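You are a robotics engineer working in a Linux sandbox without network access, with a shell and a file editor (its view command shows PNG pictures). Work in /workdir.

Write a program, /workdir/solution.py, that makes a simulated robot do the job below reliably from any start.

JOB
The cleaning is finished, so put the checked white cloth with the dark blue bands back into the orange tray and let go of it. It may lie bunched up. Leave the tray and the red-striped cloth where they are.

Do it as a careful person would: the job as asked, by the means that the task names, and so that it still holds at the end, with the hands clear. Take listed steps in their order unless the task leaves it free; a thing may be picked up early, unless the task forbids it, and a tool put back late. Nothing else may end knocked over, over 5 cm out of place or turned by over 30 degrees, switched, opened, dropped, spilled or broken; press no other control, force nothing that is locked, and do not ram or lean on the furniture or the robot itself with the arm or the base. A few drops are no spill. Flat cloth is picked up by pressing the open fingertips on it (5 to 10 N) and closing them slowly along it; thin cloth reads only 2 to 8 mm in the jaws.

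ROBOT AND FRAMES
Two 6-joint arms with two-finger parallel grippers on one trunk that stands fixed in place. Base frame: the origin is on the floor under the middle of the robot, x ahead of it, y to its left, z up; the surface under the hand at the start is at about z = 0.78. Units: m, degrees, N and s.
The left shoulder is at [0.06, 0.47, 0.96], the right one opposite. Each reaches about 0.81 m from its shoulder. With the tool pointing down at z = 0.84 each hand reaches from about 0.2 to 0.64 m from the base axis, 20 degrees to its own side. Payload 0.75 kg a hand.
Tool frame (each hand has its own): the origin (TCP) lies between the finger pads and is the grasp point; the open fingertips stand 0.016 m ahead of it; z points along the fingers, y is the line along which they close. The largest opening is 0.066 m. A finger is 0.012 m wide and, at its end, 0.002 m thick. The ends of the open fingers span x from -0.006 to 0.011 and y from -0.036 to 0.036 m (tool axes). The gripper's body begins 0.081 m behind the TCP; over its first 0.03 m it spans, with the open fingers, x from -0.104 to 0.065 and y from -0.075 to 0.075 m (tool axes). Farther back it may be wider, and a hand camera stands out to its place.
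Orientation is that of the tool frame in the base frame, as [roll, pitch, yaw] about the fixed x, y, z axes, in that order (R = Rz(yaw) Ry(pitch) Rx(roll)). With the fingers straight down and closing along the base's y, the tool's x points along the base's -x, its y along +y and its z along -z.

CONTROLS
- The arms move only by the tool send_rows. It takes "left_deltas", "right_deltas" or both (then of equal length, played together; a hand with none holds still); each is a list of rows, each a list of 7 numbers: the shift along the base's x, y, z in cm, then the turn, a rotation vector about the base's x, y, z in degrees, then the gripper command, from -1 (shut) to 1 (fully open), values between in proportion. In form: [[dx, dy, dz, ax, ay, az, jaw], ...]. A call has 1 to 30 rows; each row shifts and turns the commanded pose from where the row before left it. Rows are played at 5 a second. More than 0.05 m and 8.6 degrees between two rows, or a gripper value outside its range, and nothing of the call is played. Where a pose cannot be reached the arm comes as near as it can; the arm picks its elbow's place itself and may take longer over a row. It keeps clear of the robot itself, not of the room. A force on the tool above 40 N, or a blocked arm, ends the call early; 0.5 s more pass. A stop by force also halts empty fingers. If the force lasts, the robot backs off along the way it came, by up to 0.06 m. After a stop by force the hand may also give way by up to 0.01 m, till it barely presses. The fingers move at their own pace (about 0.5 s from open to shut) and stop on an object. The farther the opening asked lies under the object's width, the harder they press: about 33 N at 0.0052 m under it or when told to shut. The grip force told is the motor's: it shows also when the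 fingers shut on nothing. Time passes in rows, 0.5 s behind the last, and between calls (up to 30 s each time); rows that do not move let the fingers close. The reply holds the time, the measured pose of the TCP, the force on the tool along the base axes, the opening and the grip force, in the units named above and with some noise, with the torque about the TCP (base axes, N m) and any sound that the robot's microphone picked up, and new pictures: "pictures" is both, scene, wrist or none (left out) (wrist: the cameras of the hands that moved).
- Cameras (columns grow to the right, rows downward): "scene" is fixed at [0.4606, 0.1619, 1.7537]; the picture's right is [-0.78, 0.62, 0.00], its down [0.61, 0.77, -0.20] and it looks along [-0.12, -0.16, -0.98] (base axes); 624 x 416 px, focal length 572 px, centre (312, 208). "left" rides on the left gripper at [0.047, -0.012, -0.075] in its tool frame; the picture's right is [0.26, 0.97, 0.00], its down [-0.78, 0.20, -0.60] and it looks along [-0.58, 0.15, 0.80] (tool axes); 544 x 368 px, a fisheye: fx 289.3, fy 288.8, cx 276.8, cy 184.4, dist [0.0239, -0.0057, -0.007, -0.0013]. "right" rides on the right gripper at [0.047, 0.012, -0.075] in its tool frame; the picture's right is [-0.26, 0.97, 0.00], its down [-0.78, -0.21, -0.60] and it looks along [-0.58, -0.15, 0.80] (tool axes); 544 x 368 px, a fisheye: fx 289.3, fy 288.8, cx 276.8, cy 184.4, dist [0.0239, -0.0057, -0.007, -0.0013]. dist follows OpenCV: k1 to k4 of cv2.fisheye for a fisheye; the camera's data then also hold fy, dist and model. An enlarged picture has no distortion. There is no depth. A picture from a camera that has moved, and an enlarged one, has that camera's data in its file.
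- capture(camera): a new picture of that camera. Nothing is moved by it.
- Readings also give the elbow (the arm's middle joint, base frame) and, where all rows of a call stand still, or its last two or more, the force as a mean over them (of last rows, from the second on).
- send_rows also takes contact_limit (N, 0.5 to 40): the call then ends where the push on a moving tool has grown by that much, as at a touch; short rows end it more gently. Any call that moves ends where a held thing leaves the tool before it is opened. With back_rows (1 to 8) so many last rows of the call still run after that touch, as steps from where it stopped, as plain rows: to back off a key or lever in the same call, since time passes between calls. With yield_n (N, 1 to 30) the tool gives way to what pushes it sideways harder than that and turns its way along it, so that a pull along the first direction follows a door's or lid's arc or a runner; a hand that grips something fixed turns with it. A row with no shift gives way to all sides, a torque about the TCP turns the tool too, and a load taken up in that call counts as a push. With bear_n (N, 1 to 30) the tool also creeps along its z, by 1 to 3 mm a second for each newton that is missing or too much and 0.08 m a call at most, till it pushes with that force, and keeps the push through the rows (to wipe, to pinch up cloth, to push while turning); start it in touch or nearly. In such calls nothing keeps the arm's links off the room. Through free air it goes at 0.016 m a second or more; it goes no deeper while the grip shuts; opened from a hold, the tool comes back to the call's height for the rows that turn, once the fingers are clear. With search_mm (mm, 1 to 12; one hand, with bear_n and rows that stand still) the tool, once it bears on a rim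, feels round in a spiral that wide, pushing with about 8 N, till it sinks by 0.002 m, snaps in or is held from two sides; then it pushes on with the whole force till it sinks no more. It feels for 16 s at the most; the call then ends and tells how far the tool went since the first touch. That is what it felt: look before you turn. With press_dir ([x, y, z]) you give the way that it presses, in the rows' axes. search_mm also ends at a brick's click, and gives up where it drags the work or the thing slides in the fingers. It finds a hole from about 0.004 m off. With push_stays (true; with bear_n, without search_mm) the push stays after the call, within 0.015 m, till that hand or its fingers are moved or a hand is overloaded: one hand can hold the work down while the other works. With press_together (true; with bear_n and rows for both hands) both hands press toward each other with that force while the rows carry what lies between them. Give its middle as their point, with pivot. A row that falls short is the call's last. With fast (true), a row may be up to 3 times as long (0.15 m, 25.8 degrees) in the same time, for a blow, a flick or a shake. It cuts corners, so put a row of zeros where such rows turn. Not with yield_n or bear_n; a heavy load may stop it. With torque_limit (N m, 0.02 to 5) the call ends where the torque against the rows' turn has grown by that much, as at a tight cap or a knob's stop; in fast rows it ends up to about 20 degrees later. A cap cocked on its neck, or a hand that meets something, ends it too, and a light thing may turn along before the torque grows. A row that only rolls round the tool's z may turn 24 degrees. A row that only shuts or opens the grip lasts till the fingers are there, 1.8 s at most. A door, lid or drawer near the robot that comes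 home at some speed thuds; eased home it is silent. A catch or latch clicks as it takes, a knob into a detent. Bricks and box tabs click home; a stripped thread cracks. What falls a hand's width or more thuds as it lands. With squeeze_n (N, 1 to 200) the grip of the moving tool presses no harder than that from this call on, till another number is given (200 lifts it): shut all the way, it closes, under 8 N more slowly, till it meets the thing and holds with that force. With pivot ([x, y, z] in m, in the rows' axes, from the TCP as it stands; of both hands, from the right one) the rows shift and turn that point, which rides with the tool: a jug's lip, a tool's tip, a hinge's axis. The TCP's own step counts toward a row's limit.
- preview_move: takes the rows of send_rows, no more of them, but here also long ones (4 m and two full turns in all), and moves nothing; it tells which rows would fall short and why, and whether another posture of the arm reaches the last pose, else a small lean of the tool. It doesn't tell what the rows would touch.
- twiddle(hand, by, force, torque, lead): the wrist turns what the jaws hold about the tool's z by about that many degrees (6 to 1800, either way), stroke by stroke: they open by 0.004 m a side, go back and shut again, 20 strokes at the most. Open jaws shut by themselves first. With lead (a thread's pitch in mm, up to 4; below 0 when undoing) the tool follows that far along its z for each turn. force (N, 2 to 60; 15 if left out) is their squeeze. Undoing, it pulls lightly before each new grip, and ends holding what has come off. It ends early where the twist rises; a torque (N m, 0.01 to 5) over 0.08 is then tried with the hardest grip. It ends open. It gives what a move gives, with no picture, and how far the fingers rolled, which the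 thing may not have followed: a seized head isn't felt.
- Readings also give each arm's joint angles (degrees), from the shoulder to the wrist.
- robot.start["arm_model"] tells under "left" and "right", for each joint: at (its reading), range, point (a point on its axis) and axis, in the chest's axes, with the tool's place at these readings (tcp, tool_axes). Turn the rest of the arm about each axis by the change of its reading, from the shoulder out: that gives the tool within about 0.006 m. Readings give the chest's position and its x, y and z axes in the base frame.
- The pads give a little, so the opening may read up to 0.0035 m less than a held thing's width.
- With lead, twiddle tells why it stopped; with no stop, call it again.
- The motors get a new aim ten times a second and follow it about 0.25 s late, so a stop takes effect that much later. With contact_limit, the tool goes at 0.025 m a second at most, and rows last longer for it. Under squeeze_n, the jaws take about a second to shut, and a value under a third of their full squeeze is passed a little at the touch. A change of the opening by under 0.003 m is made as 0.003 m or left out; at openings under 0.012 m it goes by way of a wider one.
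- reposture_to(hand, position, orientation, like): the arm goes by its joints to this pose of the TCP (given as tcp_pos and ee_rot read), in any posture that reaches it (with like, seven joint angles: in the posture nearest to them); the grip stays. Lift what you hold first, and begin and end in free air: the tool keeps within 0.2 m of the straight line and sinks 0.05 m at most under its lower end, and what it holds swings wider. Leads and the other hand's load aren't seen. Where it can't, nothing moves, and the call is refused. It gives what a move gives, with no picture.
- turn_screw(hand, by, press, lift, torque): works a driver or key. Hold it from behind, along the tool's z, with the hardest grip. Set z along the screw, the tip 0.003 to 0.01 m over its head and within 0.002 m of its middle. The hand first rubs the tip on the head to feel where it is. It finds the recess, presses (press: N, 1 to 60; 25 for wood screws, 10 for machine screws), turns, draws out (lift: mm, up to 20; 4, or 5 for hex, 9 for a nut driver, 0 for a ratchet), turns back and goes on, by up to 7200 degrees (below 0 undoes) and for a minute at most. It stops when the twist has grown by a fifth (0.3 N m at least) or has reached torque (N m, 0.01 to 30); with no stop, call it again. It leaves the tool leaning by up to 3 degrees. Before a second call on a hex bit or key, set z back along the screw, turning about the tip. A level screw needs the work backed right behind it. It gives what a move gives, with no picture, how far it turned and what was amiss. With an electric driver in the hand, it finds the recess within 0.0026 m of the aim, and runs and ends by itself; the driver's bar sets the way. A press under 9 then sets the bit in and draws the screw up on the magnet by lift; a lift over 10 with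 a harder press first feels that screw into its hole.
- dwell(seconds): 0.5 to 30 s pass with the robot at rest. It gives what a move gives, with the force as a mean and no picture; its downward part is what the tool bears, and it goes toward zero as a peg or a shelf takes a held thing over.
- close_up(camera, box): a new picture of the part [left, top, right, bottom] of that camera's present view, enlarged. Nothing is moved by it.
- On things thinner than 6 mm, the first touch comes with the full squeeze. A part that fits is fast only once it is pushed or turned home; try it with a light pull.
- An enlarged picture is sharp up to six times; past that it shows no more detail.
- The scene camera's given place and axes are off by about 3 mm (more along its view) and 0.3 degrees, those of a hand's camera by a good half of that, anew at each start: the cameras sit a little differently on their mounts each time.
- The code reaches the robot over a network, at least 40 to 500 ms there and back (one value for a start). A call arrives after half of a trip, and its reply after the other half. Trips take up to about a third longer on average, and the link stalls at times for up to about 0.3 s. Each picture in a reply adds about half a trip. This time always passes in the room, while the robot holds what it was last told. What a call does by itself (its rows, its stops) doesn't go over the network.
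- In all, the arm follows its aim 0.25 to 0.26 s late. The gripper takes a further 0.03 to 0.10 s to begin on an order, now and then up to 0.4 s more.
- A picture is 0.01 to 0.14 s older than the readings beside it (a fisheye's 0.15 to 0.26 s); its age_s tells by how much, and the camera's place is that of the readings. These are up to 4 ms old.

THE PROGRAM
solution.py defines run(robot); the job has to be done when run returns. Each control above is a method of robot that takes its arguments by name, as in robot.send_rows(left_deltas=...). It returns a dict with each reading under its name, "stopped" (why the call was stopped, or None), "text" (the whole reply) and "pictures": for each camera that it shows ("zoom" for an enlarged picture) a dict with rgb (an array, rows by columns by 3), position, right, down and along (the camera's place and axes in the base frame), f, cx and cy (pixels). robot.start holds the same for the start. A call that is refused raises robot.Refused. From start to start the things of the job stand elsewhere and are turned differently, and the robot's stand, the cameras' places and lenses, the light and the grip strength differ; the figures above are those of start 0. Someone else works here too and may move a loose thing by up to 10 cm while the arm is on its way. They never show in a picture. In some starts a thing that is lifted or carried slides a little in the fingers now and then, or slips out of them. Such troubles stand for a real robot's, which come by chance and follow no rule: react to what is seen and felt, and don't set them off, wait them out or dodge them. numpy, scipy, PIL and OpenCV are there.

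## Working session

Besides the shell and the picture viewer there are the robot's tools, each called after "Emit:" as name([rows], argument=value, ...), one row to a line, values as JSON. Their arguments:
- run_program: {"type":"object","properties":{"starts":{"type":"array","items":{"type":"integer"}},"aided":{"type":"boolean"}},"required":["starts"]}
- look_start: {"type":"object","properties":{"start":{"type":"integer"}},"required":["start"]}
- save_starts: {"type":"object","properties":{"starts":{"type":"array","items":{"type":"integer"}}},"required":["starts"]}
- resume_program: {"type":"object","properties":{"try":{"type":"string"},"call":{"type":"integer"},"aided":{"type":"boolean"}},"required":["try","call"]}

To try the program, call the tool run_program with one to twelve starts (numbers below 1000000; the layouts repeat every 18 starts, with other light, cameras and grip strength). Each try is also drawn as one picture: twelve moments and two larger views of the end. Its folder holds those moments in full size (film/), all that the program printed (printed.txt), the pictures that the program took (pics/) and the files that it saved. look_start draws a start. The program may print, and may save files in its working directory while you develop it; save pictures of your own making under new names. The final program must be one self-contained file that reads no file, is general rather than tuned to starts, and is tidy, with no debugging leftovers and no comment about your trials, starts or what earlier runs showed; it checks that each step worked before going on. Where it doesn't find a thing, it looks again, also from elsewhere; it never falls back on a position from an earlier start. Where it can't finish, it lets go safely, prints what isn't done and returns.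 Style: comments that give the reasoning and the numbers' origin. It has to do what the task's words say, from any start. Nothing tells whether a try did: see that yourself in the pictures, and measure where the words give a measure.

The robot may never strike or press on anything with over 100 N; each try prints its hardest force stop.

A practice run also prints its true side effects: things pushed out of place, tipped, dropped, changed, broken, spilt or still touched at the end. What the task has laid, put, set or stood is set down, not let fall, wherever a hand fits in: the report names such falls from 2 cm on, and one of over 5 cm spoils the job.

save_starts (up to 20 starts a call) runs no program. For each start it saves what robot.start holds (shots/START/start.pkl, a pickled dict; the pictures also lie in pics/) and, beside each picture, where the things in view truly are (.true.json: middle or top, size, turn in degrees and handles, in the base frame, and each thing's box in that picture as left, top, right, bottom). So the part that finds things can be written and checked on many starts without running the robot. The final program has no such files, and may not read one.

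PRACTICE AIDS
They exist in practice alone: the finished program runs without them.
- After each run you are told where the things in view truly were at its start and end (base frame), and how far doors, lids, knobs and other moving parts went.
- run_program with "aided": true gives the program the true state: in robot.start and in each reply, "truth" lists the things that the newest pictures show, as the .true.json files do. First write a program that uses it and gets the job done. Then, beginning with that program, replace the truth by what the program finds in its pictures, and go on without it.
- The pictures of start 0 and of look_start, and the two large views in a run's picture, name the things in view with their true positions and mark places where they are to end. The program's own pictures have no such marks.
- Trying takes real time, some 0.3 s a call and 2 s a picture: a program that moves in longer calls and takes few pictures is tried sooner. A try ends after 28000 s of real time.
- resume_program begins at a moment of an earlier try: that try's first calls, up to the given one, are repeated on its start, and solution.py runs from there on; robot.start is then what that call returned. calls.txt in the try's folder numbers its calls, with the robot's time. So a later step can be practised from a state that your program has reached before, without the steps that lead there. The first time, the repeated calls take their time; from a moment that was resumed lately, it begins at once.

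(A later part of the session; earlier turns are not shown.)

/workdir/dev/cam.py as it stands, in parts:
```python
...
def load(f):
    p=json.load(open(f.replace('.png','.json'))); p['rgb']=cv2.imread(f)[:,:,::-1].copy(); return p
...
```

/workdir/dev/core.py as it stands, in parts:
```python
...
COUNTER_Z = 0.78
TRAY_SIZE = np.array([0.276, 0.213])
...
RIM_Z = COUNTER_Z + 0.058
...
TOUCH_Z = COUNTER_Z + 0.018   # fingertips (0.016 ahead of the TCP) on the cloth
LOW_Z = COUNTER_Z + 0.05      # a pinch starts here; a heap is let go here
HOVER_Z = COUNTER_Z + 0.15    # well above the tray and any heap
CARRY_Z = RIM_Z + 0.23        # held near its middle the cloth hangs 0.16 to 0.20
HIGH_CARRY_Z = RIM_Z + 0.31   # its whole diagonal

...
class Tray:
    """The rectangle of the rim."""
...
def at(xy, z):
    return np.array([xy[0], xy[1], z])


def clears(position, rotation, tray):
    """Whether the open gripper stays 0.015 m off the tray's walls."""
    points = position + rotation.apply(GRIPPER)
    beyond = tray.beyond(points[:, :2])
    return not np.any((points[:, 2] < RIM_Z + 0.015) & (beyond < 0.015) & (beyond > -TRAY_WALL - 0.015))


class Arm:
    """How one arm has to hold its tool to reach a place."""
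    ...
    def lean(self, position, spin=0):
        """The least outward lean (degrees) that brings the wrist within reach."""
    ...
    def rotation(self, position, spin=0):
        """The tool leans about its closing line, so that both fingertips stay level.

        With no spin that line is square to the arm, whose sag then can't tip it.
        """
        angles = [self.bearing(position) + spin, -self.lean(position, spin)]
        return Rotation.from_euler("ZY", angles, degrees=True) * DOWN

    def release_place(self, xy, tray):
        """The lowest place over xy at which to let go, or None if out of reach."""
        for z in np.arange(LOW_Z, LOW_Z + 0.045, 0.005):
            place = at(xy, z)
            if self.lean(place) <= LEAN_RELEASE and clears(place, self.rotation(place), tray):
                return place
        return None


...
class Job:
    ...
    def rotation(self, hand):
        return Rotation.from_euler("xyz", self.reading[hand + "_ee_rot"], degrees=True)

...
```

Emit:
run_program(starts=[50,53,40,41,42,44,47,48], aided=true)

```text
start 50: the program ran to its end; ended at 93 s after 54 calls; force stops 0; side effects: none; picture: runs/008_start50/film.png
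truly, at the start (base frame, m): checked cloth middle [0.373, -0.162, 0.781], its own corners [[0.253, -0.057, 0.781], [0.248, -0.256, 0.781], [0.486, -0.262, 0.781], [0.491, -0.063, 0.781]], 100% lying open; tray top [0.339, 0.217, 0.784], turned 1.0 degrees; orange tray middle [0.339, 0.217, 0.809], turned 1.0 degrees; sponge middle [0.55, 0.22, 0.796]; nail brush middle [0.56, 0.31, 0.797], turned 5.0 degrees; bathroom cleaner trigger middle [0.742, 0.254, 1.005], turned to -0.0 degrees (shut 0.0, open 20.0); red-striped cloth middle [0.615, 0.065, 0.781], its own corners [[0.504, 0.154, 0.782], [0.516, -0.039, 0.782], [0.725, -0.02, 0.781], [0.712, 0.17, 0.782]], 97% lying open; empty soap carton middle [0.556, 0.434, 0.797], turned -104.0 degrees; bathroom cleaner middle [0.755, 0.22, 0.915], turned -70.0 degrees
truly, at the end (base frame, m): checked cloth middle [0.33, 0.229, 0.802], its own corners [[0.259, 0.178, 0.787], [0.367, 0.196, 0.789], [0.352, 0.192, 0.785], [0.324, 0.247, 0.79]], 32% lying open; laundry capsule middle [0.541, 0.583, 0.794], turned 4.0 degrees; empty soap carton middle [0.556, 0.434, 0.797], turned -104.0 degrees; laundry capsule middle [0.539, 0.626, 0.794], turned -2.0 degrees; capsule box middle [0.57, 0.605, 0.8], turned -90.0 degrees; nail brush middle [0.56, 0.31, 0.797], turned 5.0 degrees; orange tray middle [0.339, 0.217, 0.809], turned 1.0 degrees; sponge middle [0.55, 0.22, 0.796]
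truly, parts that move: bathroom cleaner trigger turns from 0 (shut) to 20 (open) degrees: -0 at the start, -0 to -0 on the way, -0 at the end; left cupboard door turns from 0 (shut) to 100 (open) degrees: 0 at the start, 0 to 0 on the way, 0 at the end; top counter drawer slides from 0 (shut) to 420 (open) mm: 0 at the start, 0 to 0 on the way, 0 at the end
Done: the checked cloth lies in the orange tray and the hands are clear.

start 53: the program ran to its end; ended at 61 s after 36 calls; force stops 0; side effects: none; picture: runs/008_start53/film.png
truly, at the start (base frame, m): checked cloth middle [0.372, -0.162, 0.781], its own corners [[0.253, -0.057, 0.781], [0.248, -0.256, 0.781], [0.486, -0.262, 0.781], [0.491, -0.063, 0.781]], 100% lying open; tray top [0.333, 0.193, 0.784], turned 78.0 degrees; orange tray middle [0.333, 0.193, 0.809], turned 78.0 degrees; sponge middle [0.55, 0.22, 0.796]; nail brush middle [0.56, 0.31, 0.797], turned 5.0 degrees; yellow spray head middle [0.721, -0.112, 0.88], turned -170.0 degrees; red-striped cloth middle [0.615, 0.065, 0.781], its own corners [[0.504, 0.154, 0.782], [0.515, -0.039, 0.782], [0.725, -0.02, 0.781], [0.712, 0.17, 0.782]], 97% lying open; water sprayer middle [0.705, -0.115, 0.851], turned -170.0 degrees; red trigger middle [0.744, -0.108, 0.924], turned to -0.0 degrees (shut 0.0, open 20.0); bathroom cleaner trigger middle [0.743, 0.254, 1.005], turned to -0.0 degrees (shut 0.0, open 20.0); empty soap carton middle [0.556, 0.434, 0.797], turned -104.0 degrees
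truly, at the end (base frame, m): checked cloth middle [0.34, 0.188, 0.806], its own corners [[0.373, 0.25, 0.785], [0.309, 0.128, 0.788], [0.374, 0.194, 0.786], [0.333, 0.247, 0.787]], 29% lying open; tray top [0.333, 0.193, 0.784], turned 78.0 degrees; empty soap carton middle [0.556, 0.434, 0.797], turned -104.0 degrees; laundry capsule middle [0.539, 0.626, 0.794], turned -2.0 degrees; capsule box middle [0.57, 0.605, 0.8], turned -90.0 degrees; nail brush middle [0.56, 0.31, 0.797], turned 5.0 degrees; orange tray middle [0.333, 0.193, 0.809], turned 78.0 degrees; sponge middle [0.55, 0.22, 0.796]; blue bath jug middle [0.73, 0.518, 0.84], turned -150.0 degrees
truly, parts that move: red trigger turns from 0 (shut) to 20 (open) degrees: -0 at the start, -0 to -0 on the way, -0 at the end; bathroom cleaner trigger turns from 0 (shut) to 20 (open) degrees: -0 at the start, -0 to -0 on the way, -0 at the end; left cupboard door turns from 0 (shut) to 100 (open) degrees: 0 at the start, 0 to 0 on the way, 0 at the end; top counter drawer slides from 0 (shut) to 420 (open) mm: 0 at the start, 0 to 0 on the way, 0 at the end
Done: the checked cloth lies in the orange tray and the hands are clear.

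start 40: the program ran to its end; ended at 61 s after 33 calls; force stops 0; side effects: none; picture: runs/008_start40/film.png
truly, at the start (base frame, m): checked cloth middle [0.373, -0.112, 0.781], its own corners [[0.253, -0.007, 0.781], [0.248, -0.206, 0.781], [0.486, -0.212, 0.781], [0.491, -0.013, 0.781]], 100% lying open; tray top [0.357, 0.104, 0.784], turned -179.0 degrees; orange tray middle [0.357, 0.104, 0.809], turned -179.0 degrees; sponge middle [0.55, 0.27, 0.796]; red-striped cloth middle [0.615, 0.115, 0.781], its own corners [[0.504, 0.204, 0.782], [0.516, 0.011, 0.782], [0.725, 0.03, 0.781], [0.712, 0.22, 0.782]], 97% lying open; nail brush middle [0.56, 0.36, 0.797], turned 5.0 degrees; yellow spray head middle [0.721, -0.062, 0.88], turned -170.0 degrees; water sprayer middle [0.705, -0.065, 0.851], turned -170.0 degrees; bathroom cleaner trigger middle [0.742, 0.304, 1.005], turned to -0.0 degrees (shut 0.0, open 20.0); red trigger middle [0.744, -0.058, 0.924], turned to -0.0 degrees (shut 0.0, open 20.0)
truly, at the end (base frame, m): checked cloth middle [0.35, 0.11, 0.804], its own corners [[0.376, 0.153, 0.786], [0.344, 0.056, 0.786], [0.344, 0.122, 0.785], [0.381, 0.16, 0.786]], 24% lying open; tray top [0.357, 0.104, 0.784], turned -179.0 degrees; empty soap carton middle [0.556, 0.484, 0.797], turned -104.0 degrees; nail brush middle [0.56, 0.36, 0.797], turned 5.0 degrees; capsule box middle [0.57, 0.655, 0.8], turned -90.0 degrees; sponge middle [0.55, 0.27, 0.796]; bathroom cleaner trigger middle [0.742, 0.304, 1.005], turned to -0.0 degrees (shut 0.0, open 20.0)
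truly, parts that move: bathroom cleaner trigger turns from 0 (shut) to 20 (open) degrees: -0 at the start, -0 to -0 on the way, -0 at the end; red trigger turns from 0 (shut) to 20 (open) degrees: -0 at the start, -0 to -0 on the way, -0 at the end; top counter drawer slides from 0 (shut) to 420 (open) mm: 0 at the start, 0 to 0 on the way, 0 at the end
Done: the checked cloth lies in the orange tray and the hands are clear.

start 41: the program ran to its end; ended at 75 s after 33 calls; force stops 0; side effects: none; picture: runs/008_start41/film.png
truly, at the start (base frame, m): checked cloth middle [0.373, -0.112, 0.781], its own corners [[0.253, -0.007, 0.781], [0.248, -0.206, 0.781], [0.486, -0.212, 0.781], [0.491, -0.013, 0.781]], 100% lying open; tray top [0.352, 0.144, 0.784], turned 84.0 degrees; orange tray middle [0.352, 0.144, 0.809], turned 84.0 degrees; sponge middle [0.55, 0.27, 0.796]; red-striped cloth middle [0.615, 0.115, 0.781], its own corners [[0.504, 0.204, 0.782], [0.516, 0.011, 0.782], [0.725, 0.03, 0.781], [0.712, 0.22, 0.782]], 97% lying open; yellow spray head middle [0.721, -0.062, 0.88], turned -170.0 degrees; nail brush middle [0.56, 0.36, 0.797], turned 5.0 degrees; water sprayer middle [0.705, -0.065, 0.851], turned -170.0 degrees; red trigger middle [0.744, -0.058, 0.924], turned to -0.0 degrees (shut 0.0, open 20.0); bathroom cleaner trigger middle [0.742, 0.304, 1.005], turned to -0.0 degrees (shut 0.0, open 20.0)
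truly, at the end (base frame, m): checked cloth middle [0.338, 0.148, 0.802], its own corners [[0.369, 0.172, 0.785], [0.318, 0.071, 0.787], [0.323, 0.184, 0.786], [0.362, 0.186, 0.787]], 28% lying open; tray top [0.352, 0.144, 0.784], turned 84.0 degrees; empty soap carton middle [0.556, 0.484, 0.797], turned -104.0 degrees; laundry capsule middle [0.541, 0.633, 0.794], turned 4.0 degrees; nail brush middle [0.56, 0.36, 0.797], turned 5.0 degrees; capsule box middle [0.57, 0.655, 0.8], turned -90.0 degrees; laundry capsule middle [0.601, 0.634, 0.794], turned -4.0 degrees; sponge middle [0.55, 0.27, 0.796]; laundry capsule middle [0.6, 0.677, 0.794], turned 3.0 degrees; bathroom cleaner trigger middle [0.742, 0.304, 1.005], turned to -0.0 degrees (shut 0.0, open 20.0); orange tray middle [0.352, 0.144, 0.809], turned 84.0 degrees
truly, parts that move: red trigger turns from 0 (shut) to 20 (open) degrees: -0 at the start, -0 to -0 on the way, -0 at the end; bathroom cleaner trigger turns from 0 (shut) to 20 (open) degrees: -0 at the start, -0 to -0 on the way, -0 at the end; left cupboard door turns from 0 (shut) to 100 (open) degrees: 0 at the start, 0 to 0 on the way, 0 at the end; top counter drawer slides from 0 (shut) to 420 (open) mm: 0 at the start, 0 to 0 on the way, 0 at the end
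Done: the checked cloth lies in the orange tray and the hands are clear.

start 42: the program ran to its end; ended at 74 s after 35 calls; force stops 0; side effects: none; picture: runs/008_start42/film.png
truly, at the start (base frame, m): checked cloth middle [0.373, -0.162, 0.781], its own corners [[0.253, -0.057, 0.781], [0.248, -0.256, 0.781], [0.486, -0.262, 0.781], [0.491, -0.063, 0.781]], 100% lying open; tray top [0.359, 0.172, 0.784], turned -87.0 degrees; orange tray middle [0.359, 0.172, 0.809], turned -87.0 degrees; sponge middle [0.55, 0.22, 0.796]; nail brush middle [0.56, 0.31, 0.797], turned 5.0 degrees; red-striped cloth middle [0.615, 0.065, 0.781], its own corners [[0.504, 0.154, 0.782], [0.516, -0.039, 0.782], [0.725, -0.02, 0.781], [0.712, 0.17, 0.782]], 97% lying open; yellow spray head middle [0.721, -0.112, 0.88], turned -170.0 degrees; water sprayer middle [0.705, -0.115, 0.851], turned -170.0 degrees; red trigger middle [0.744, -0.108, 0.924], turned to -0.0 degrees (shut 0.0, open 20.0); bathroom cleaner trigger middle [0.742, 0.254, 1.005], turned to -0.0 degrees (shut 0.0, open 20.0); empty soap carton middle [0.556, 0.434, 0.797], turned -104.0 degrees; bathroom cleaner middle [0.755, 0.22, 0.915], turned -70.0 degrees
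truly, at the end (base frame, m): checked cloth middle [0.354, 0.184, 0.814], its own corners [[0.343, 0.207, 0.785], [0.339, 0.118, 0.792], [0.347, 0.198, 0.787], [0.373, 0.228, 0.786]], 27% lying open; tray top [0.359, 0.172, 0.784], turned -87.0 degrees; empty soap carton middle [0.556, 0.434, 0.797], turned -104.0 degrees; laundry capsule middle [0.539, 0.626, 0.794], turned -2.0 degrees; capsule box middle [0.57, 0.605, 0.8], turned -90.0 degrees; laundry capsule middle [0.601, 0.584, 0.794], turned -4.0 degrees; nail brush middle [0.56, 0.31, 0.797], turned 5.0 degrees; laundry capsule middle [0.6, 0.627, 0.794], turned 3.0 degrees; orange tray middle [0.359, 0.172, 0.809], turned -87.0 degrees; sponge middle [0.55, 0.22, 0.796]; blue bath jug middle [0.73, 0.518, 0.84], turned -150.0 degrees
truly, parts that move: red trigger turns from 0 (shut) to 20 (open) degrees: -0 at the start, -0 to -0 on the way, -0 at the end; bathroom cleaner trigger turns from 0 (shut) to 20 (open) degrees: -0 at the start, -0 to -0 on the way, -0 at the end; top counter drawer slides from 0 (shut) to 420 (open) mm: 0 at the start, 0 to 0 on the way, 0 at the end
Done: the checked cloth lies in the orange tray and the hands are clear.

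start 44: the program ran to its end; ended at 70 s after 34 calls; force stops 0; side effects: none; picture: runs/008_start44/film.png
truly, at the start (base frame, m): checked cloth middle [0.372, -0.162, 0.781], its own corners [[0.253, -0.057, 0.781], [0.248, -0.256, 0.781], [0.486, -0.262, 0.781], [0.491, -0.063, 0.781]], 100% lying open; tray top [0.311, 0.09, 0.784], turned -89.0 degrees; orange tray middle [0.311, 0.09, 0.809], turned -89.0 degrees; sponge middle [0.55, 0.22, 0.796]; nail brush middle [0.56, 0.31, 0.797], turned 5.0 degrees; red-striped cloth middle [0.615, 0.065, 0.781], its own corners [[0.504, 0.154, 0.782], [0.515, -0.039, 0.782], [0.725, -0.02, 0.781], [0.712, 0.17, 0.782]], 97% lying open; yellow spray head middle [0.721, -0.112, 0.88], turned -170.0 degrees; red trigger middle [0.744, -0.108, 0.924], turned to -0.0 degrees (shut 0.0, open 20.0); water sprayer middle [0.705, -0.115, 0.851], turned -170.0 degrees; bathroom cleaner trigger middle [0.743, 0.254, 1.005], turned to -0.0 degrees (shut 0.0, open 20.0); empty soap carton middle [0.556, 0.434, 0.797], turned -104.0 degrees
truly, at the end (base frame, m): checked cloth middle [0.319, 0.084, 0.803], its own corners [[0.31, 0.117, 0.785], [0.305, 0.013, 0.787], [0.307, 0.089, 0.785], [0.319, 0.135, 0.788]], 28% lying open; tray top [0.311, 0.09, 0.784], turned -89.0 degrees; empty soap carton middle [0.556, 0.434, 0.797], turned -104.0 degrees; capsule box middle [0.57, 0.605, 0.8], turned -90.0 degrees; laundry capsule middle [0.601, 0.584, 0.794], turned -4.0 degrees; nail brush middle [0.56, 0.31, 0.797], turned 5.0 degrees; laundry capsule middle [0.6, 0.627, 0.794], turned 3.0 degrees; sponge middle [0.55, 0.22, 0.796]; blue bath jug middle [0.73, 0.518, 0.84], turned -150.0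 degrees
truly, parts that move: red trigger turns from 0 (shut) to 20 (open) degrees: -0 at the start, -0 to -0 on the way, -0 at the end; bathroom cleaner trigger turns from 0 (shut) to 20 (open) degrees: -0 at the start, -0 to -0 on the way, -0 at the end; left cupboard door turns from 0 (shut) to 100 (open) degrees: 0 at the start, 0 to 0 on the way, 0 at the end; top counter drawer slides from 0 (shut) to 420 (open) mm: 0 at the start, 0 to 0 on the way, 0 at the end
Done: the checked cloth lies in the orange tray and the hands are clear.

start 47: the program ran to its end; ended at 60 s after 34 calls; force stops 0; side effects: none; picture: runs/008_start47/film.png
truly, at the start (base frame, m): checked cloth middle [0.373, -0.162, 0.781], its own corners [[0.253, -0.057, 0.781], [0.248, -0.256, 0.781], [0.486, -0.262, 0.781], [0.491, -0.063, 0.781]], 100% lying open; tray top [0.346, 0.094, 0.784], turned -88.0 degrees; orange tray middle [0.346, 0.094, 0.809], turned -88.0 degrees; sponge middle [0.55, 0.22, 0.796]; yellow spray head middle [0.721, -0.112, 0.88], turned -170.0 degrees; nail brush middle [0.56, 0.31, 0.797], turned 5.0 degrees; water sprayer middle [0.705, -0.115, 0.851], turned -170.0 degrees; red-striped cloth middle [0.615, 0.065, 0.781], its own corners [[0.504, 0.154, 0.782], [0.516, -0.039, 0.782], [0.725, -0.02, 0.781], [0.712, 0.17, 0.782]], 97% lying open; bathroom cleaner trigger middle [0.742, 0.254, 1.005], turned to -0.0 degrees (shut 0.0, open 20.0)
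truly, at the end (base frame, m): checked cloth middle [0.345, 0.096, 0.802], its own corners [[0.326, 0.161, 0.796], [0.342, 0.016, 0.786], [0.355, 0.065, 0.785], [0.32, 0.158, 0.799]], 29% lying open; tray top [0.346, 0.094, 0.784], turned -88.0 degrees; empty soap carton middle [0.556, 0.434, 0.797], turned -104.0 degrees; capsule box middle [0.57, 0.605, 0.8], turned -90.0 degrees; nail brush middle [0.56, 0.31, 0.797], turned 5.0 degrees; sponge middle [0.55, 0.22, 0.796]; blue bath jug middle [0.73, 0.518, 0.84], turned -150.0 degrees
truly, parts that move: bathroom cleaner trigger turns from 0 (shut) to 20 (open) degrees: -0 at the start, -0 to -0 on the way, -0 at the end; left cupboard door turns from 0 (shut) to 100 (open) degrees: 0 at the start, 0 to 0 on the way, 0 at the end; top counter drawer slides from 0 (shut) to 420 (open) mm: 0 at the start, 0 to 0 on the way, 0 at the end
Done: the checked cloth lies in the orange tray and the hands are clear.

start 48: the program ran to its end; ended at 72 s after 34 calls; force stops 0; side effects: none; picture: runs/008_start48/film.png
truly, at the start (base frame, m): checked cloth middle [0.423, -0.162, 0.781], its own corners [[0.303, -0.057, 0.781], [0.298, -0.256, 0.781], [0.536, -0.262, 0.781], [0.541, -0.063, 0.781]], 100% lying open; tray top [0.389, 0.133, 0.784], turned -75.0 degrees; orange tray middle [0.389, 0.133, 0.809], turned -75.0 degrees; sponge middle [0.6, 0.22, 0.796]; nail brush middle [0.61, 0.31, 0.797], turned 5.0 degrees; red-striped cloth middle [0.665, 0.065, 0.781], its own corners [[0.554, 0.154, 0.782], [0.566, -0.039, 0.782], [0.775, -0.02, 0.781], [0.762, 0.17, 0.782]], 97% lying open; yellow spray head middle [0.771, -0.112, 0.88], turned -170.0 degrees
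truly, at the end (base frame, m): checked cloth middle [0.382, 0.147, 0.803], its own corners [[0.453, 0.184, 0.785], [0.369, 0.094, 0.79], [0.468, 0.153, 0.788], [0.309, 0.173, 0.786]], 31% lying open; tray top [0.389, 0.133, 0.784], turned -75.0 degrees; empty soap carton middle [0.606, 0.434, 0.797], turned -104.0 degrees; capsule box middle [0.62, 0.605, 0.8], turned -90.0 degrees; nail brush middle [0.61, 0.31, 0.797], turned 5.0 degrees; laundry capsule middle [0.65, 0.627, 0.794], turned 3.0 degrees
truly, parts that move: red trigger turns from 0 (shut) to 20 (open) degrees: -0 at the start, -0 to -0 on the way, -0 at the end; left cupboard door turns from 0 (shut) to 100 (open) degrees: 0 at the start, 0 to 0 on the way, 0 at the end; bathroom cleaner trigger turns from 0 (shut) to 20 (open) degrees: -0 at the start, -0 to -0 on the way, -0 at the end; top counter drawer slides from 0 (shut) to 420 (open) mm: 0 at the start, 0 to 0 on the way, 0 at the end
Done: the checked cloth lies in the orange tray and the hands are clear.
```

```bash
cd /workdir && cat > dev/lv.py <<'E'
import sys,glob,re,numpy as np
from scipy.spatial.transform import Rotation
for d in sorted(glob.glob(sys.argv[1])):
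    L=open(glob.glob(d+'/**/log.txt',recursive=True)[0]).read().split('\n')
    groups=[];cur=[]
    for l in L:
        if ' rock<' in l:
            p=eval(re.search(r'p=(\[.*?\])',l)[1]); r=eval(re.search(r' r=(\[.*?\])',l)[1]); F=eval(re.search(r'F=(\[.*?\])',l)[1])
            cur.append((-np.degrees(Rotation.from_euler('xyz',r,degrees=True).apply([0,1,0])[2]),(p[2]-0.79)*1000,F[2]))
        elif cur:
            groups.append((cur,re.search(r'w=\S+ g=\S+',l)[0] if 'w=' in l else l)); cur=[]
    for g,w in groups:
        a=np.array(g[:9]); t,z=a[:,0],a[:,1]
        def mis(k):
            rest=z-36*np.radians(abs(t-k)); return np.std(rest-np.polyval(np.polyfit(t,rest,1),t))
        k=min(np.arange(-7,7.05,.1),key=mis)
        print(d[5:],'e=%.1f res=%.2f'%(k,mis(k)),'z',z.round(1).tolist(),'end',[round(x[0],1) for x in g[9:]],'Fmax',max(x[2] for x in g),w)
E
python dev/lv.py 'runs/008*'; grep -h STOP -r runs/008*/log.txt | cut -c1-250; for d in runs/008*; do echo $d; grep -h "carry<\|set_down" $d/log.txt | grep -o "w=[0-9.]* g=[0-9.]*" | tr '\n' ';'; echo; done
```

```text
008_start40 e=1.1 res=0.14 z [10.2, 9.9, 8.2, 7.5, 6.4, 6.3, 7.5, 8.8, 10.3] end [np.float64(1.4)] Fmax 14 w=0.002 g=29.2
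008_start41 e=1.9 res=0.10 z [11.1, 10.5, 9.5, 8.5, 7.5, 6.7, 8.2, 9.7, 11.2] end [np.float64(2.2)] Fmax 14 w=0.0021 g=33.3
008_start42 e=2.4 res=0.13 z [10.2, 9.8, 8.7, 7.4, 6.8, 5.6, 6.5, 8.3, 9.3] end [np.float64(2.9), np.float64(2.4)] Fmax 16 w=0.002 g=32.8
008_start44 e=-1.2 res=0.16 z [11.6, 11.1, 9.4, 8.1, 7.8, 9.3, 10.3, 11.2, 12.3] end [np.float64(-1.0)] Fmax 15 w=0.002 g=32.9
008_start47 e=3.0 res=0.08 z [10.4, 9.9, 8.7, 8.0, 7.2, 6.3, 6.4, 8.3, 9.9] end [np.float64(3.7), np.float64(3.0)] Fmax 13 w=0.0021 g=23.0
008_start48 e=-0.7 res=0.20 z [11.6, 10.8, 9.6, 8.1, 7.4, 8.7, 9.7, 10.7, 11.8] end [np.float64(-0.2), np.float64(-0.5)] Fmax 13 w=0.0062 g=4.3
008_start50 e=3.5 res=0.07 z [9.4, 8.9, 8.0, 7.0, 6.1, 5.6, 5.2, 6.8, 8.2] end [np.float64(4.2), np.float64(3.7)] Fmax 14 w=0.0021 g=33.3
008_start53 e=3.8 res=0.08 z [9.8, 9.4, 8.6, 7.9, 7.0, 6.2, 5.7, 7.5, 9.1] end [np.float64(4.4), np.float64(3.8)] Fmax 16 w=0.0021 g=31.4
runs/008_start40
w=0.002 g=28.8;w=0.002 g=29.3;w=0.002 g=28.4;w=0.002 g=28.6;w=0.002 g=29.0;w=0.066 g=0.0;
runs/008_start41
w=0.0021 g=32.6;w=0.0021 g=33.1;w=0.0021 g=33.0;w=0.0021 g=32.4;w=0.0659 g=0.1;
runs/008_start42
w=0.002 g=33.0;w=0.002 g=32.9;w=0.002 g=33.0;w=0.002 g=33.1;w=0.002 g=33.0;w=0.0658 g=0.1;
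runs/008_start44
w=0.002 g=32.9;w=0.002 g=33.1;w=0.002 g=32.8;w=0.002 g=32.9;w=0.002 g=32.9;w=0.002 g=33.1;w=0.066 g=0.0;
runs/008_start47
w=0.0021 g=22.8;w=0.0021 g=22.9;w=0.0021 g=23.0;w=0.0021 g=22.9;w=0.0021 g=23.0;w=0.0021 g=22.8;w=0.066 g=0.1;
runs/008_start48
w=0.002 g=33.5;w=0.002 g=32.9;w=0.002 g=33.1;w=0.002 g=33.1;w=0.0659 g=0.1;
runs/008_start50
w=0.0021 g=33.0;w=0.0021 g=32.4;w=0.002 g=33.2;w=0.002 g=33.2;w=0.002 g=32.4;w=0.002 g=32.9;w=0.0659 g=0.2;w=0.0041 g=33.4;w=0.0041 g=33.0;w=0.0041 g=33.1;w=0.0041 g=32.9;w=0.0041 g=32.7;w=0.0041 g=33.0;w=0.0658 g=0.0;
runs/008_start53
w=0.0021 g=31.6;w=0.0021 g=32.0;w=0.0021 g=31.2;w=0.0021 g=30.9;w=0.0021 g=31.5;w=0.0021 g=32.0;w=0.066 g=0.1;
```

View /workdir/runs/008_start42/film.png

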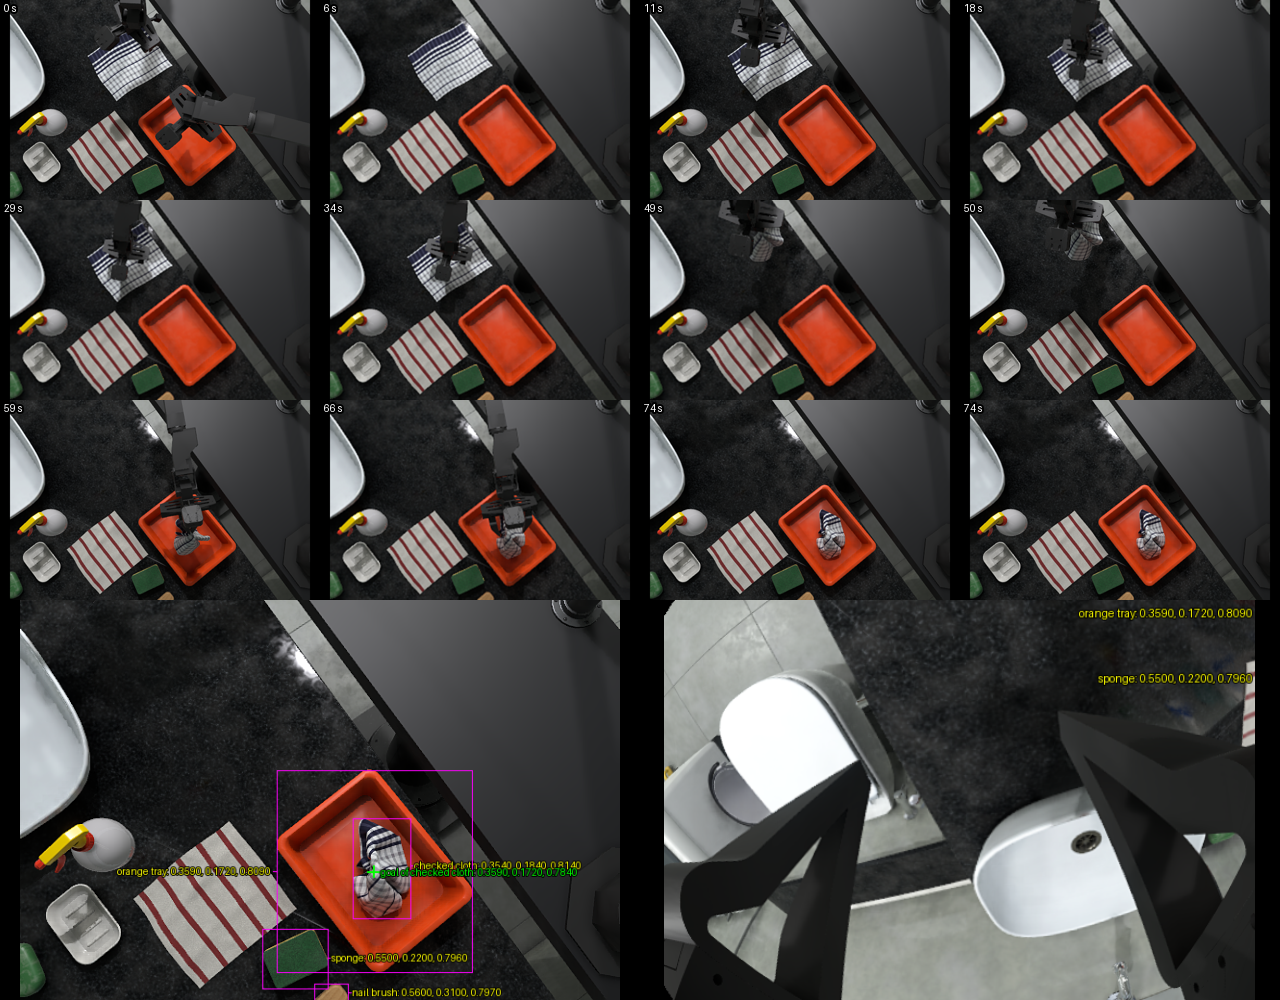

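```bash
cd /workdir && for d in runs/008*; do echo $d; grep -h "set_down" $d/log.txt | grep -o " p=\[[^]]*\] r=\[[^]]*\]\|cloth .* top [0-9.]*" | tr '\n' ' '; echo; tail -1 $d/log.txt | grep -o "cloth .*"; done; cat runs/008_start42/calls.txt | tail -8; ls runs/008_start42/film runs/008_start42/pics | head -60
```

```text
runs/008_start40
 p=[0.3602, 0.1035, 0.8327] r=[-180.0, 24.4, -117.4] cloth [0.356, 0.108, 0.803] top 0.842  p=[0.3602, 0.1038, 0.8325] r=[-180.0, 24.5, -117.4] cloth [0.348, 0.111, 0.804] top 0.847 
cloth [0.35, 0.11, 0.804] top 0.847
runs/008_start41
 p=[0.3526, 0.1415, 0.8279] r=[179.7, 34.0, -115.9] cloth [0.348, 0.146, 0.801] top 0.837  p=[0.3523, 0.1418, 0.8271] r=[179.5, 34.0, -116.1] cloth [0.338, 0.149, 0.802] top 0.844 
cloth [0.338, 0.148, 0.802] top 0.844 | tray [0.352, 0.144] 84.0
runs/008_start42
 p=[0.3598, 0.1645, 0.8504] r=[-179.7, 42.4, -115.3] cloth [0.354, 0.184, 0.813] top 0.869  p=[0.3594, 0.1647, 0.8505] r=[180.0, 42.5, -115.6] cloth [0.354, 0.184, 0.814] top 0.873 
cloth [0.354, 0.184, 0.814] top 0.873 | tray [0.359, 0.172] -87.0
runs/008_start44
 p=[0.3075, 0.0905, 0.8299] r=[179.9, 14.2, -113.8] cloth [0.307, 0.091, 0.802] top 0.835  p=[0.3086, 0.0904, 0.8273] r=[-179.9, 14.2, -113.6] cloth [0.322, 0.085, 0.803] top 0.845 
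cloth [0.319, 0.084, 0.803] top 0.846
runs/008_start47
 p=[0.3429, 0.091, 0.8299] r=[-179.9, 18.4, -116.9] cloth [0.347, 0.097, 0.8] top 0.842  p=[0.3437, 0.0907, 0.8284] r=[179.8, 18.5, -116.9] cloth [0.345, 0.096, 0.802] top 0.846 
cloth [0.345, 0.096, 0.802] top 0.846
runs/008_start48
 p=[0.3921, 0.1286, 0.8331] r=[-179.9, 35.8, -118.9] cloth [0.386, 0.143, 0.802] top 0.845  p=[0.3926, 0.1286, 0.8332] r=[-179.6, 35.9, -118.7] cloth [0.381, 0.148, 0.803] top 0.85 
cloth [0.382, 0.147, 0.803] top 0.848
runs/008_start50
 p=[0.3574, -0.0078, 0.8309] r=[179.9, -0.1, -122.9] cloth [0.353, -0.016, 0.799] top 0.845  p=[0.3573, -0.0081, 0.8303] r=[180.0, -0.2, -122.7] cloth [0.354, -0.015, 0.801] top 0.85  p=[0.338, 0.213, 0.8285] r=[179.9, -0.1, 137.2] cloth [0.329, 0.23, 0.809] top 0.852  p=[0.3374, 0.2132, 0.8269] r=[179.9, -0.4, 137.2] cloth [0.33, 0.23, 0.802] top 0.845 
cloth [0.33, 0.229, 0.802] top 0.845 | tray [0.339, 0.217] 1.0
runs/008_start53
 p=[0.3284, 0.1886, 0.8422] r=[179.7, 46.5, -112.7] cloth [0.341, 0.189, 0.806] top 0.857  p=[0.3286, 0.188, 0.8396] r=[179.9, 46.4, -112.5] cloth [0.339, 0.189, 0.806] top 0.856 
cloth [0.34, 0.188, 0.806] top 0.856 | tray [0.333, 0.193] 78.0
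28 58.5 s send_rows
29 59.0 s capture
30 61.2 s send_rows
31 63.9 s send_rows
32 65.8 s send_rows
33 67.1 s send_rows
34 73.4 s send_rows
35 73.9 s capture
runs/008_start42/film:
00_0s.png
01_6s.png
02_11s.png
03_18s.png
04_29s.png
05_34s.png
06_49s.png
07_50s.png
08_59s.png
09_66s.png
10_74s.png
11_74s.png

runs/008_start42/pics:
000_left.json
000_left.png
000_right.json
000_right.png
000_scene.json
000_scene.png
004_scene.json
004_scene.png
006_scene.json
006_scene.png
007_right.json
007_right.png
032_scene.json
032_scene.png
034_scene.json
034_scene.png
036_scene.json
036_scene.png
044_scene.json
044_scene.png
```

```bash
cd /workdir && cat > dev/t5.py <<'E'
import sys,glob,json,pickle,time; sys.path.insert(0,'dev')
from core import *
for s in range(18):
    T={t['name']:t for c in('scene','right','left') for t in json.load(open(f'shots/{s}/pics/000_{c}.true.json'))['things']}
    st=pickle.load(open(f'shots/{s}/start.pkl','rb')); arm=Arm(st,'right')
    t=T.get('orange tray') or T['tray']; c=np.array(t.get('centre',t.get('top'))[:2]); a=np.radians(t['yaw']); ax=np.array([[np.cos(a),np.sin(a)],[-np.sin(a),np.cos(a)]])
    tr=Tray(c+np.array([[1,1],[1,-1],[-1,1],[-1,-1]])*TRAY_SIZE/2@ax)
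    def low(xy):
        for z in np.arange(0.81,0.88,0.005):
            p=at(xy,z)
            if arm.lean(p)<=48 and clears(p,arm.rotation(p),tr): return round(z,3)
        return 9
    best=min((low(c+np.array([i,j])@ax),np.hypot(i,j),i,j) for i in(-.02,-.01,0,.01,.02) for j in(-.01,0,.01))
    print(s,c,t['yaw'],'lean',arm.lean(at(c,0.83)).round(),'z',low(c),'best',best[0],best[2:])
E
python dev/t5.py
```

```text
0 [0.331 0.185] 75.0 lean 44.0 z 0.845 best 0.845 (0, 0)
1 [0.342 0.173] 82.0 lean 42.0 z 0.84 best 0.84 (0, 0)
2 [0.317 0.111] 90.0 lean 20.0 z 0.82 best 0.81 (0, -0.01)
3 [0.348 0.14 ] 84.0 lean 32.0 z 0.825 best 0.825 (0, 0)
4 [0.357 0.104] -179.0 lean 24.0 z 0.82 best 0.815 (0.02, 0)
5 [0.352 0.144] 84.0 lean 34.0 z 0.83 best 0.825 (0, -0.01)
6 [0.359 0.172] -87.0 lean 44.0 z 0.855 best 0.84 (0.02, -0.01)
7 [0.384 0.118] -83.0 lean 31.0 z 0.835 best 0.825 (0.02, 0)
8 [0.311 0.09 ] -89.0 lean 14.0 z 0.815 best 0.81 (0, 0.01)
9 [0.369 0.254] -89.0 lean 75.0 z 9 best 9 (0, 0)
10 [0.34  0.117] 74.0 lean 25.0 z 0.82 best 0.815 (0, -0.01)
11 [0.346 0.094] -88.0 lean 20.0 z 0.815 best 0.81 (0, 0.01)
12 [0.389 0.133] -75.0 lean 36.0 z 0.84 best 0.835 (0.02, 0)
13 [0.328 0.178] 1.0 lean 42.0 z 0.85 best 0.84 (-0.02, -0.01)
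14 [0.339 0.217] 1.0 lean 60.0 z 9 best 9 (0, 0)
15 [0.361 0.251] -90.0 lean 75.0 z 9 best 9 (0, 0)
16 [0.339 0.243] 100.0 lean 75.0 z 9 best 9 (0, 0)
17 [0.333 0.193] 78.0 lean 48.0 z 9 best 0.845 (-0.02, 0.01)
```

```bash
cd /workdir && python - <<'E'
s=open('dev/core.py').read()
def rep(a,b,n=1):
    global s
    assert s.count(a)==n,(a,s.count(a))
    s=s.replace(a,b)
rep('''LOW_Z = COUNTER_Z + 0.05      # a pinch starts here; a heap is let go here
''','''LOW_Z = COUNTER_Z + 0.05      # a pinch starts here
# Let go with the heap under the fingertips, and low enough for it to lie in the tray's depth.
RELEASE_ZS = np.linspace(COUNTER_Z + 0.035, RIM_Z, 6)
''')
rep('for z in np.arange(LOW_Z, LOW_Z + 0.045, 0.005):','for z in RELEASE_ZS:')
open('dev/core.py','w').write(s)
E
cat dev/core.py dev/wrap.py > solution.py
```

```text
(no output)
```

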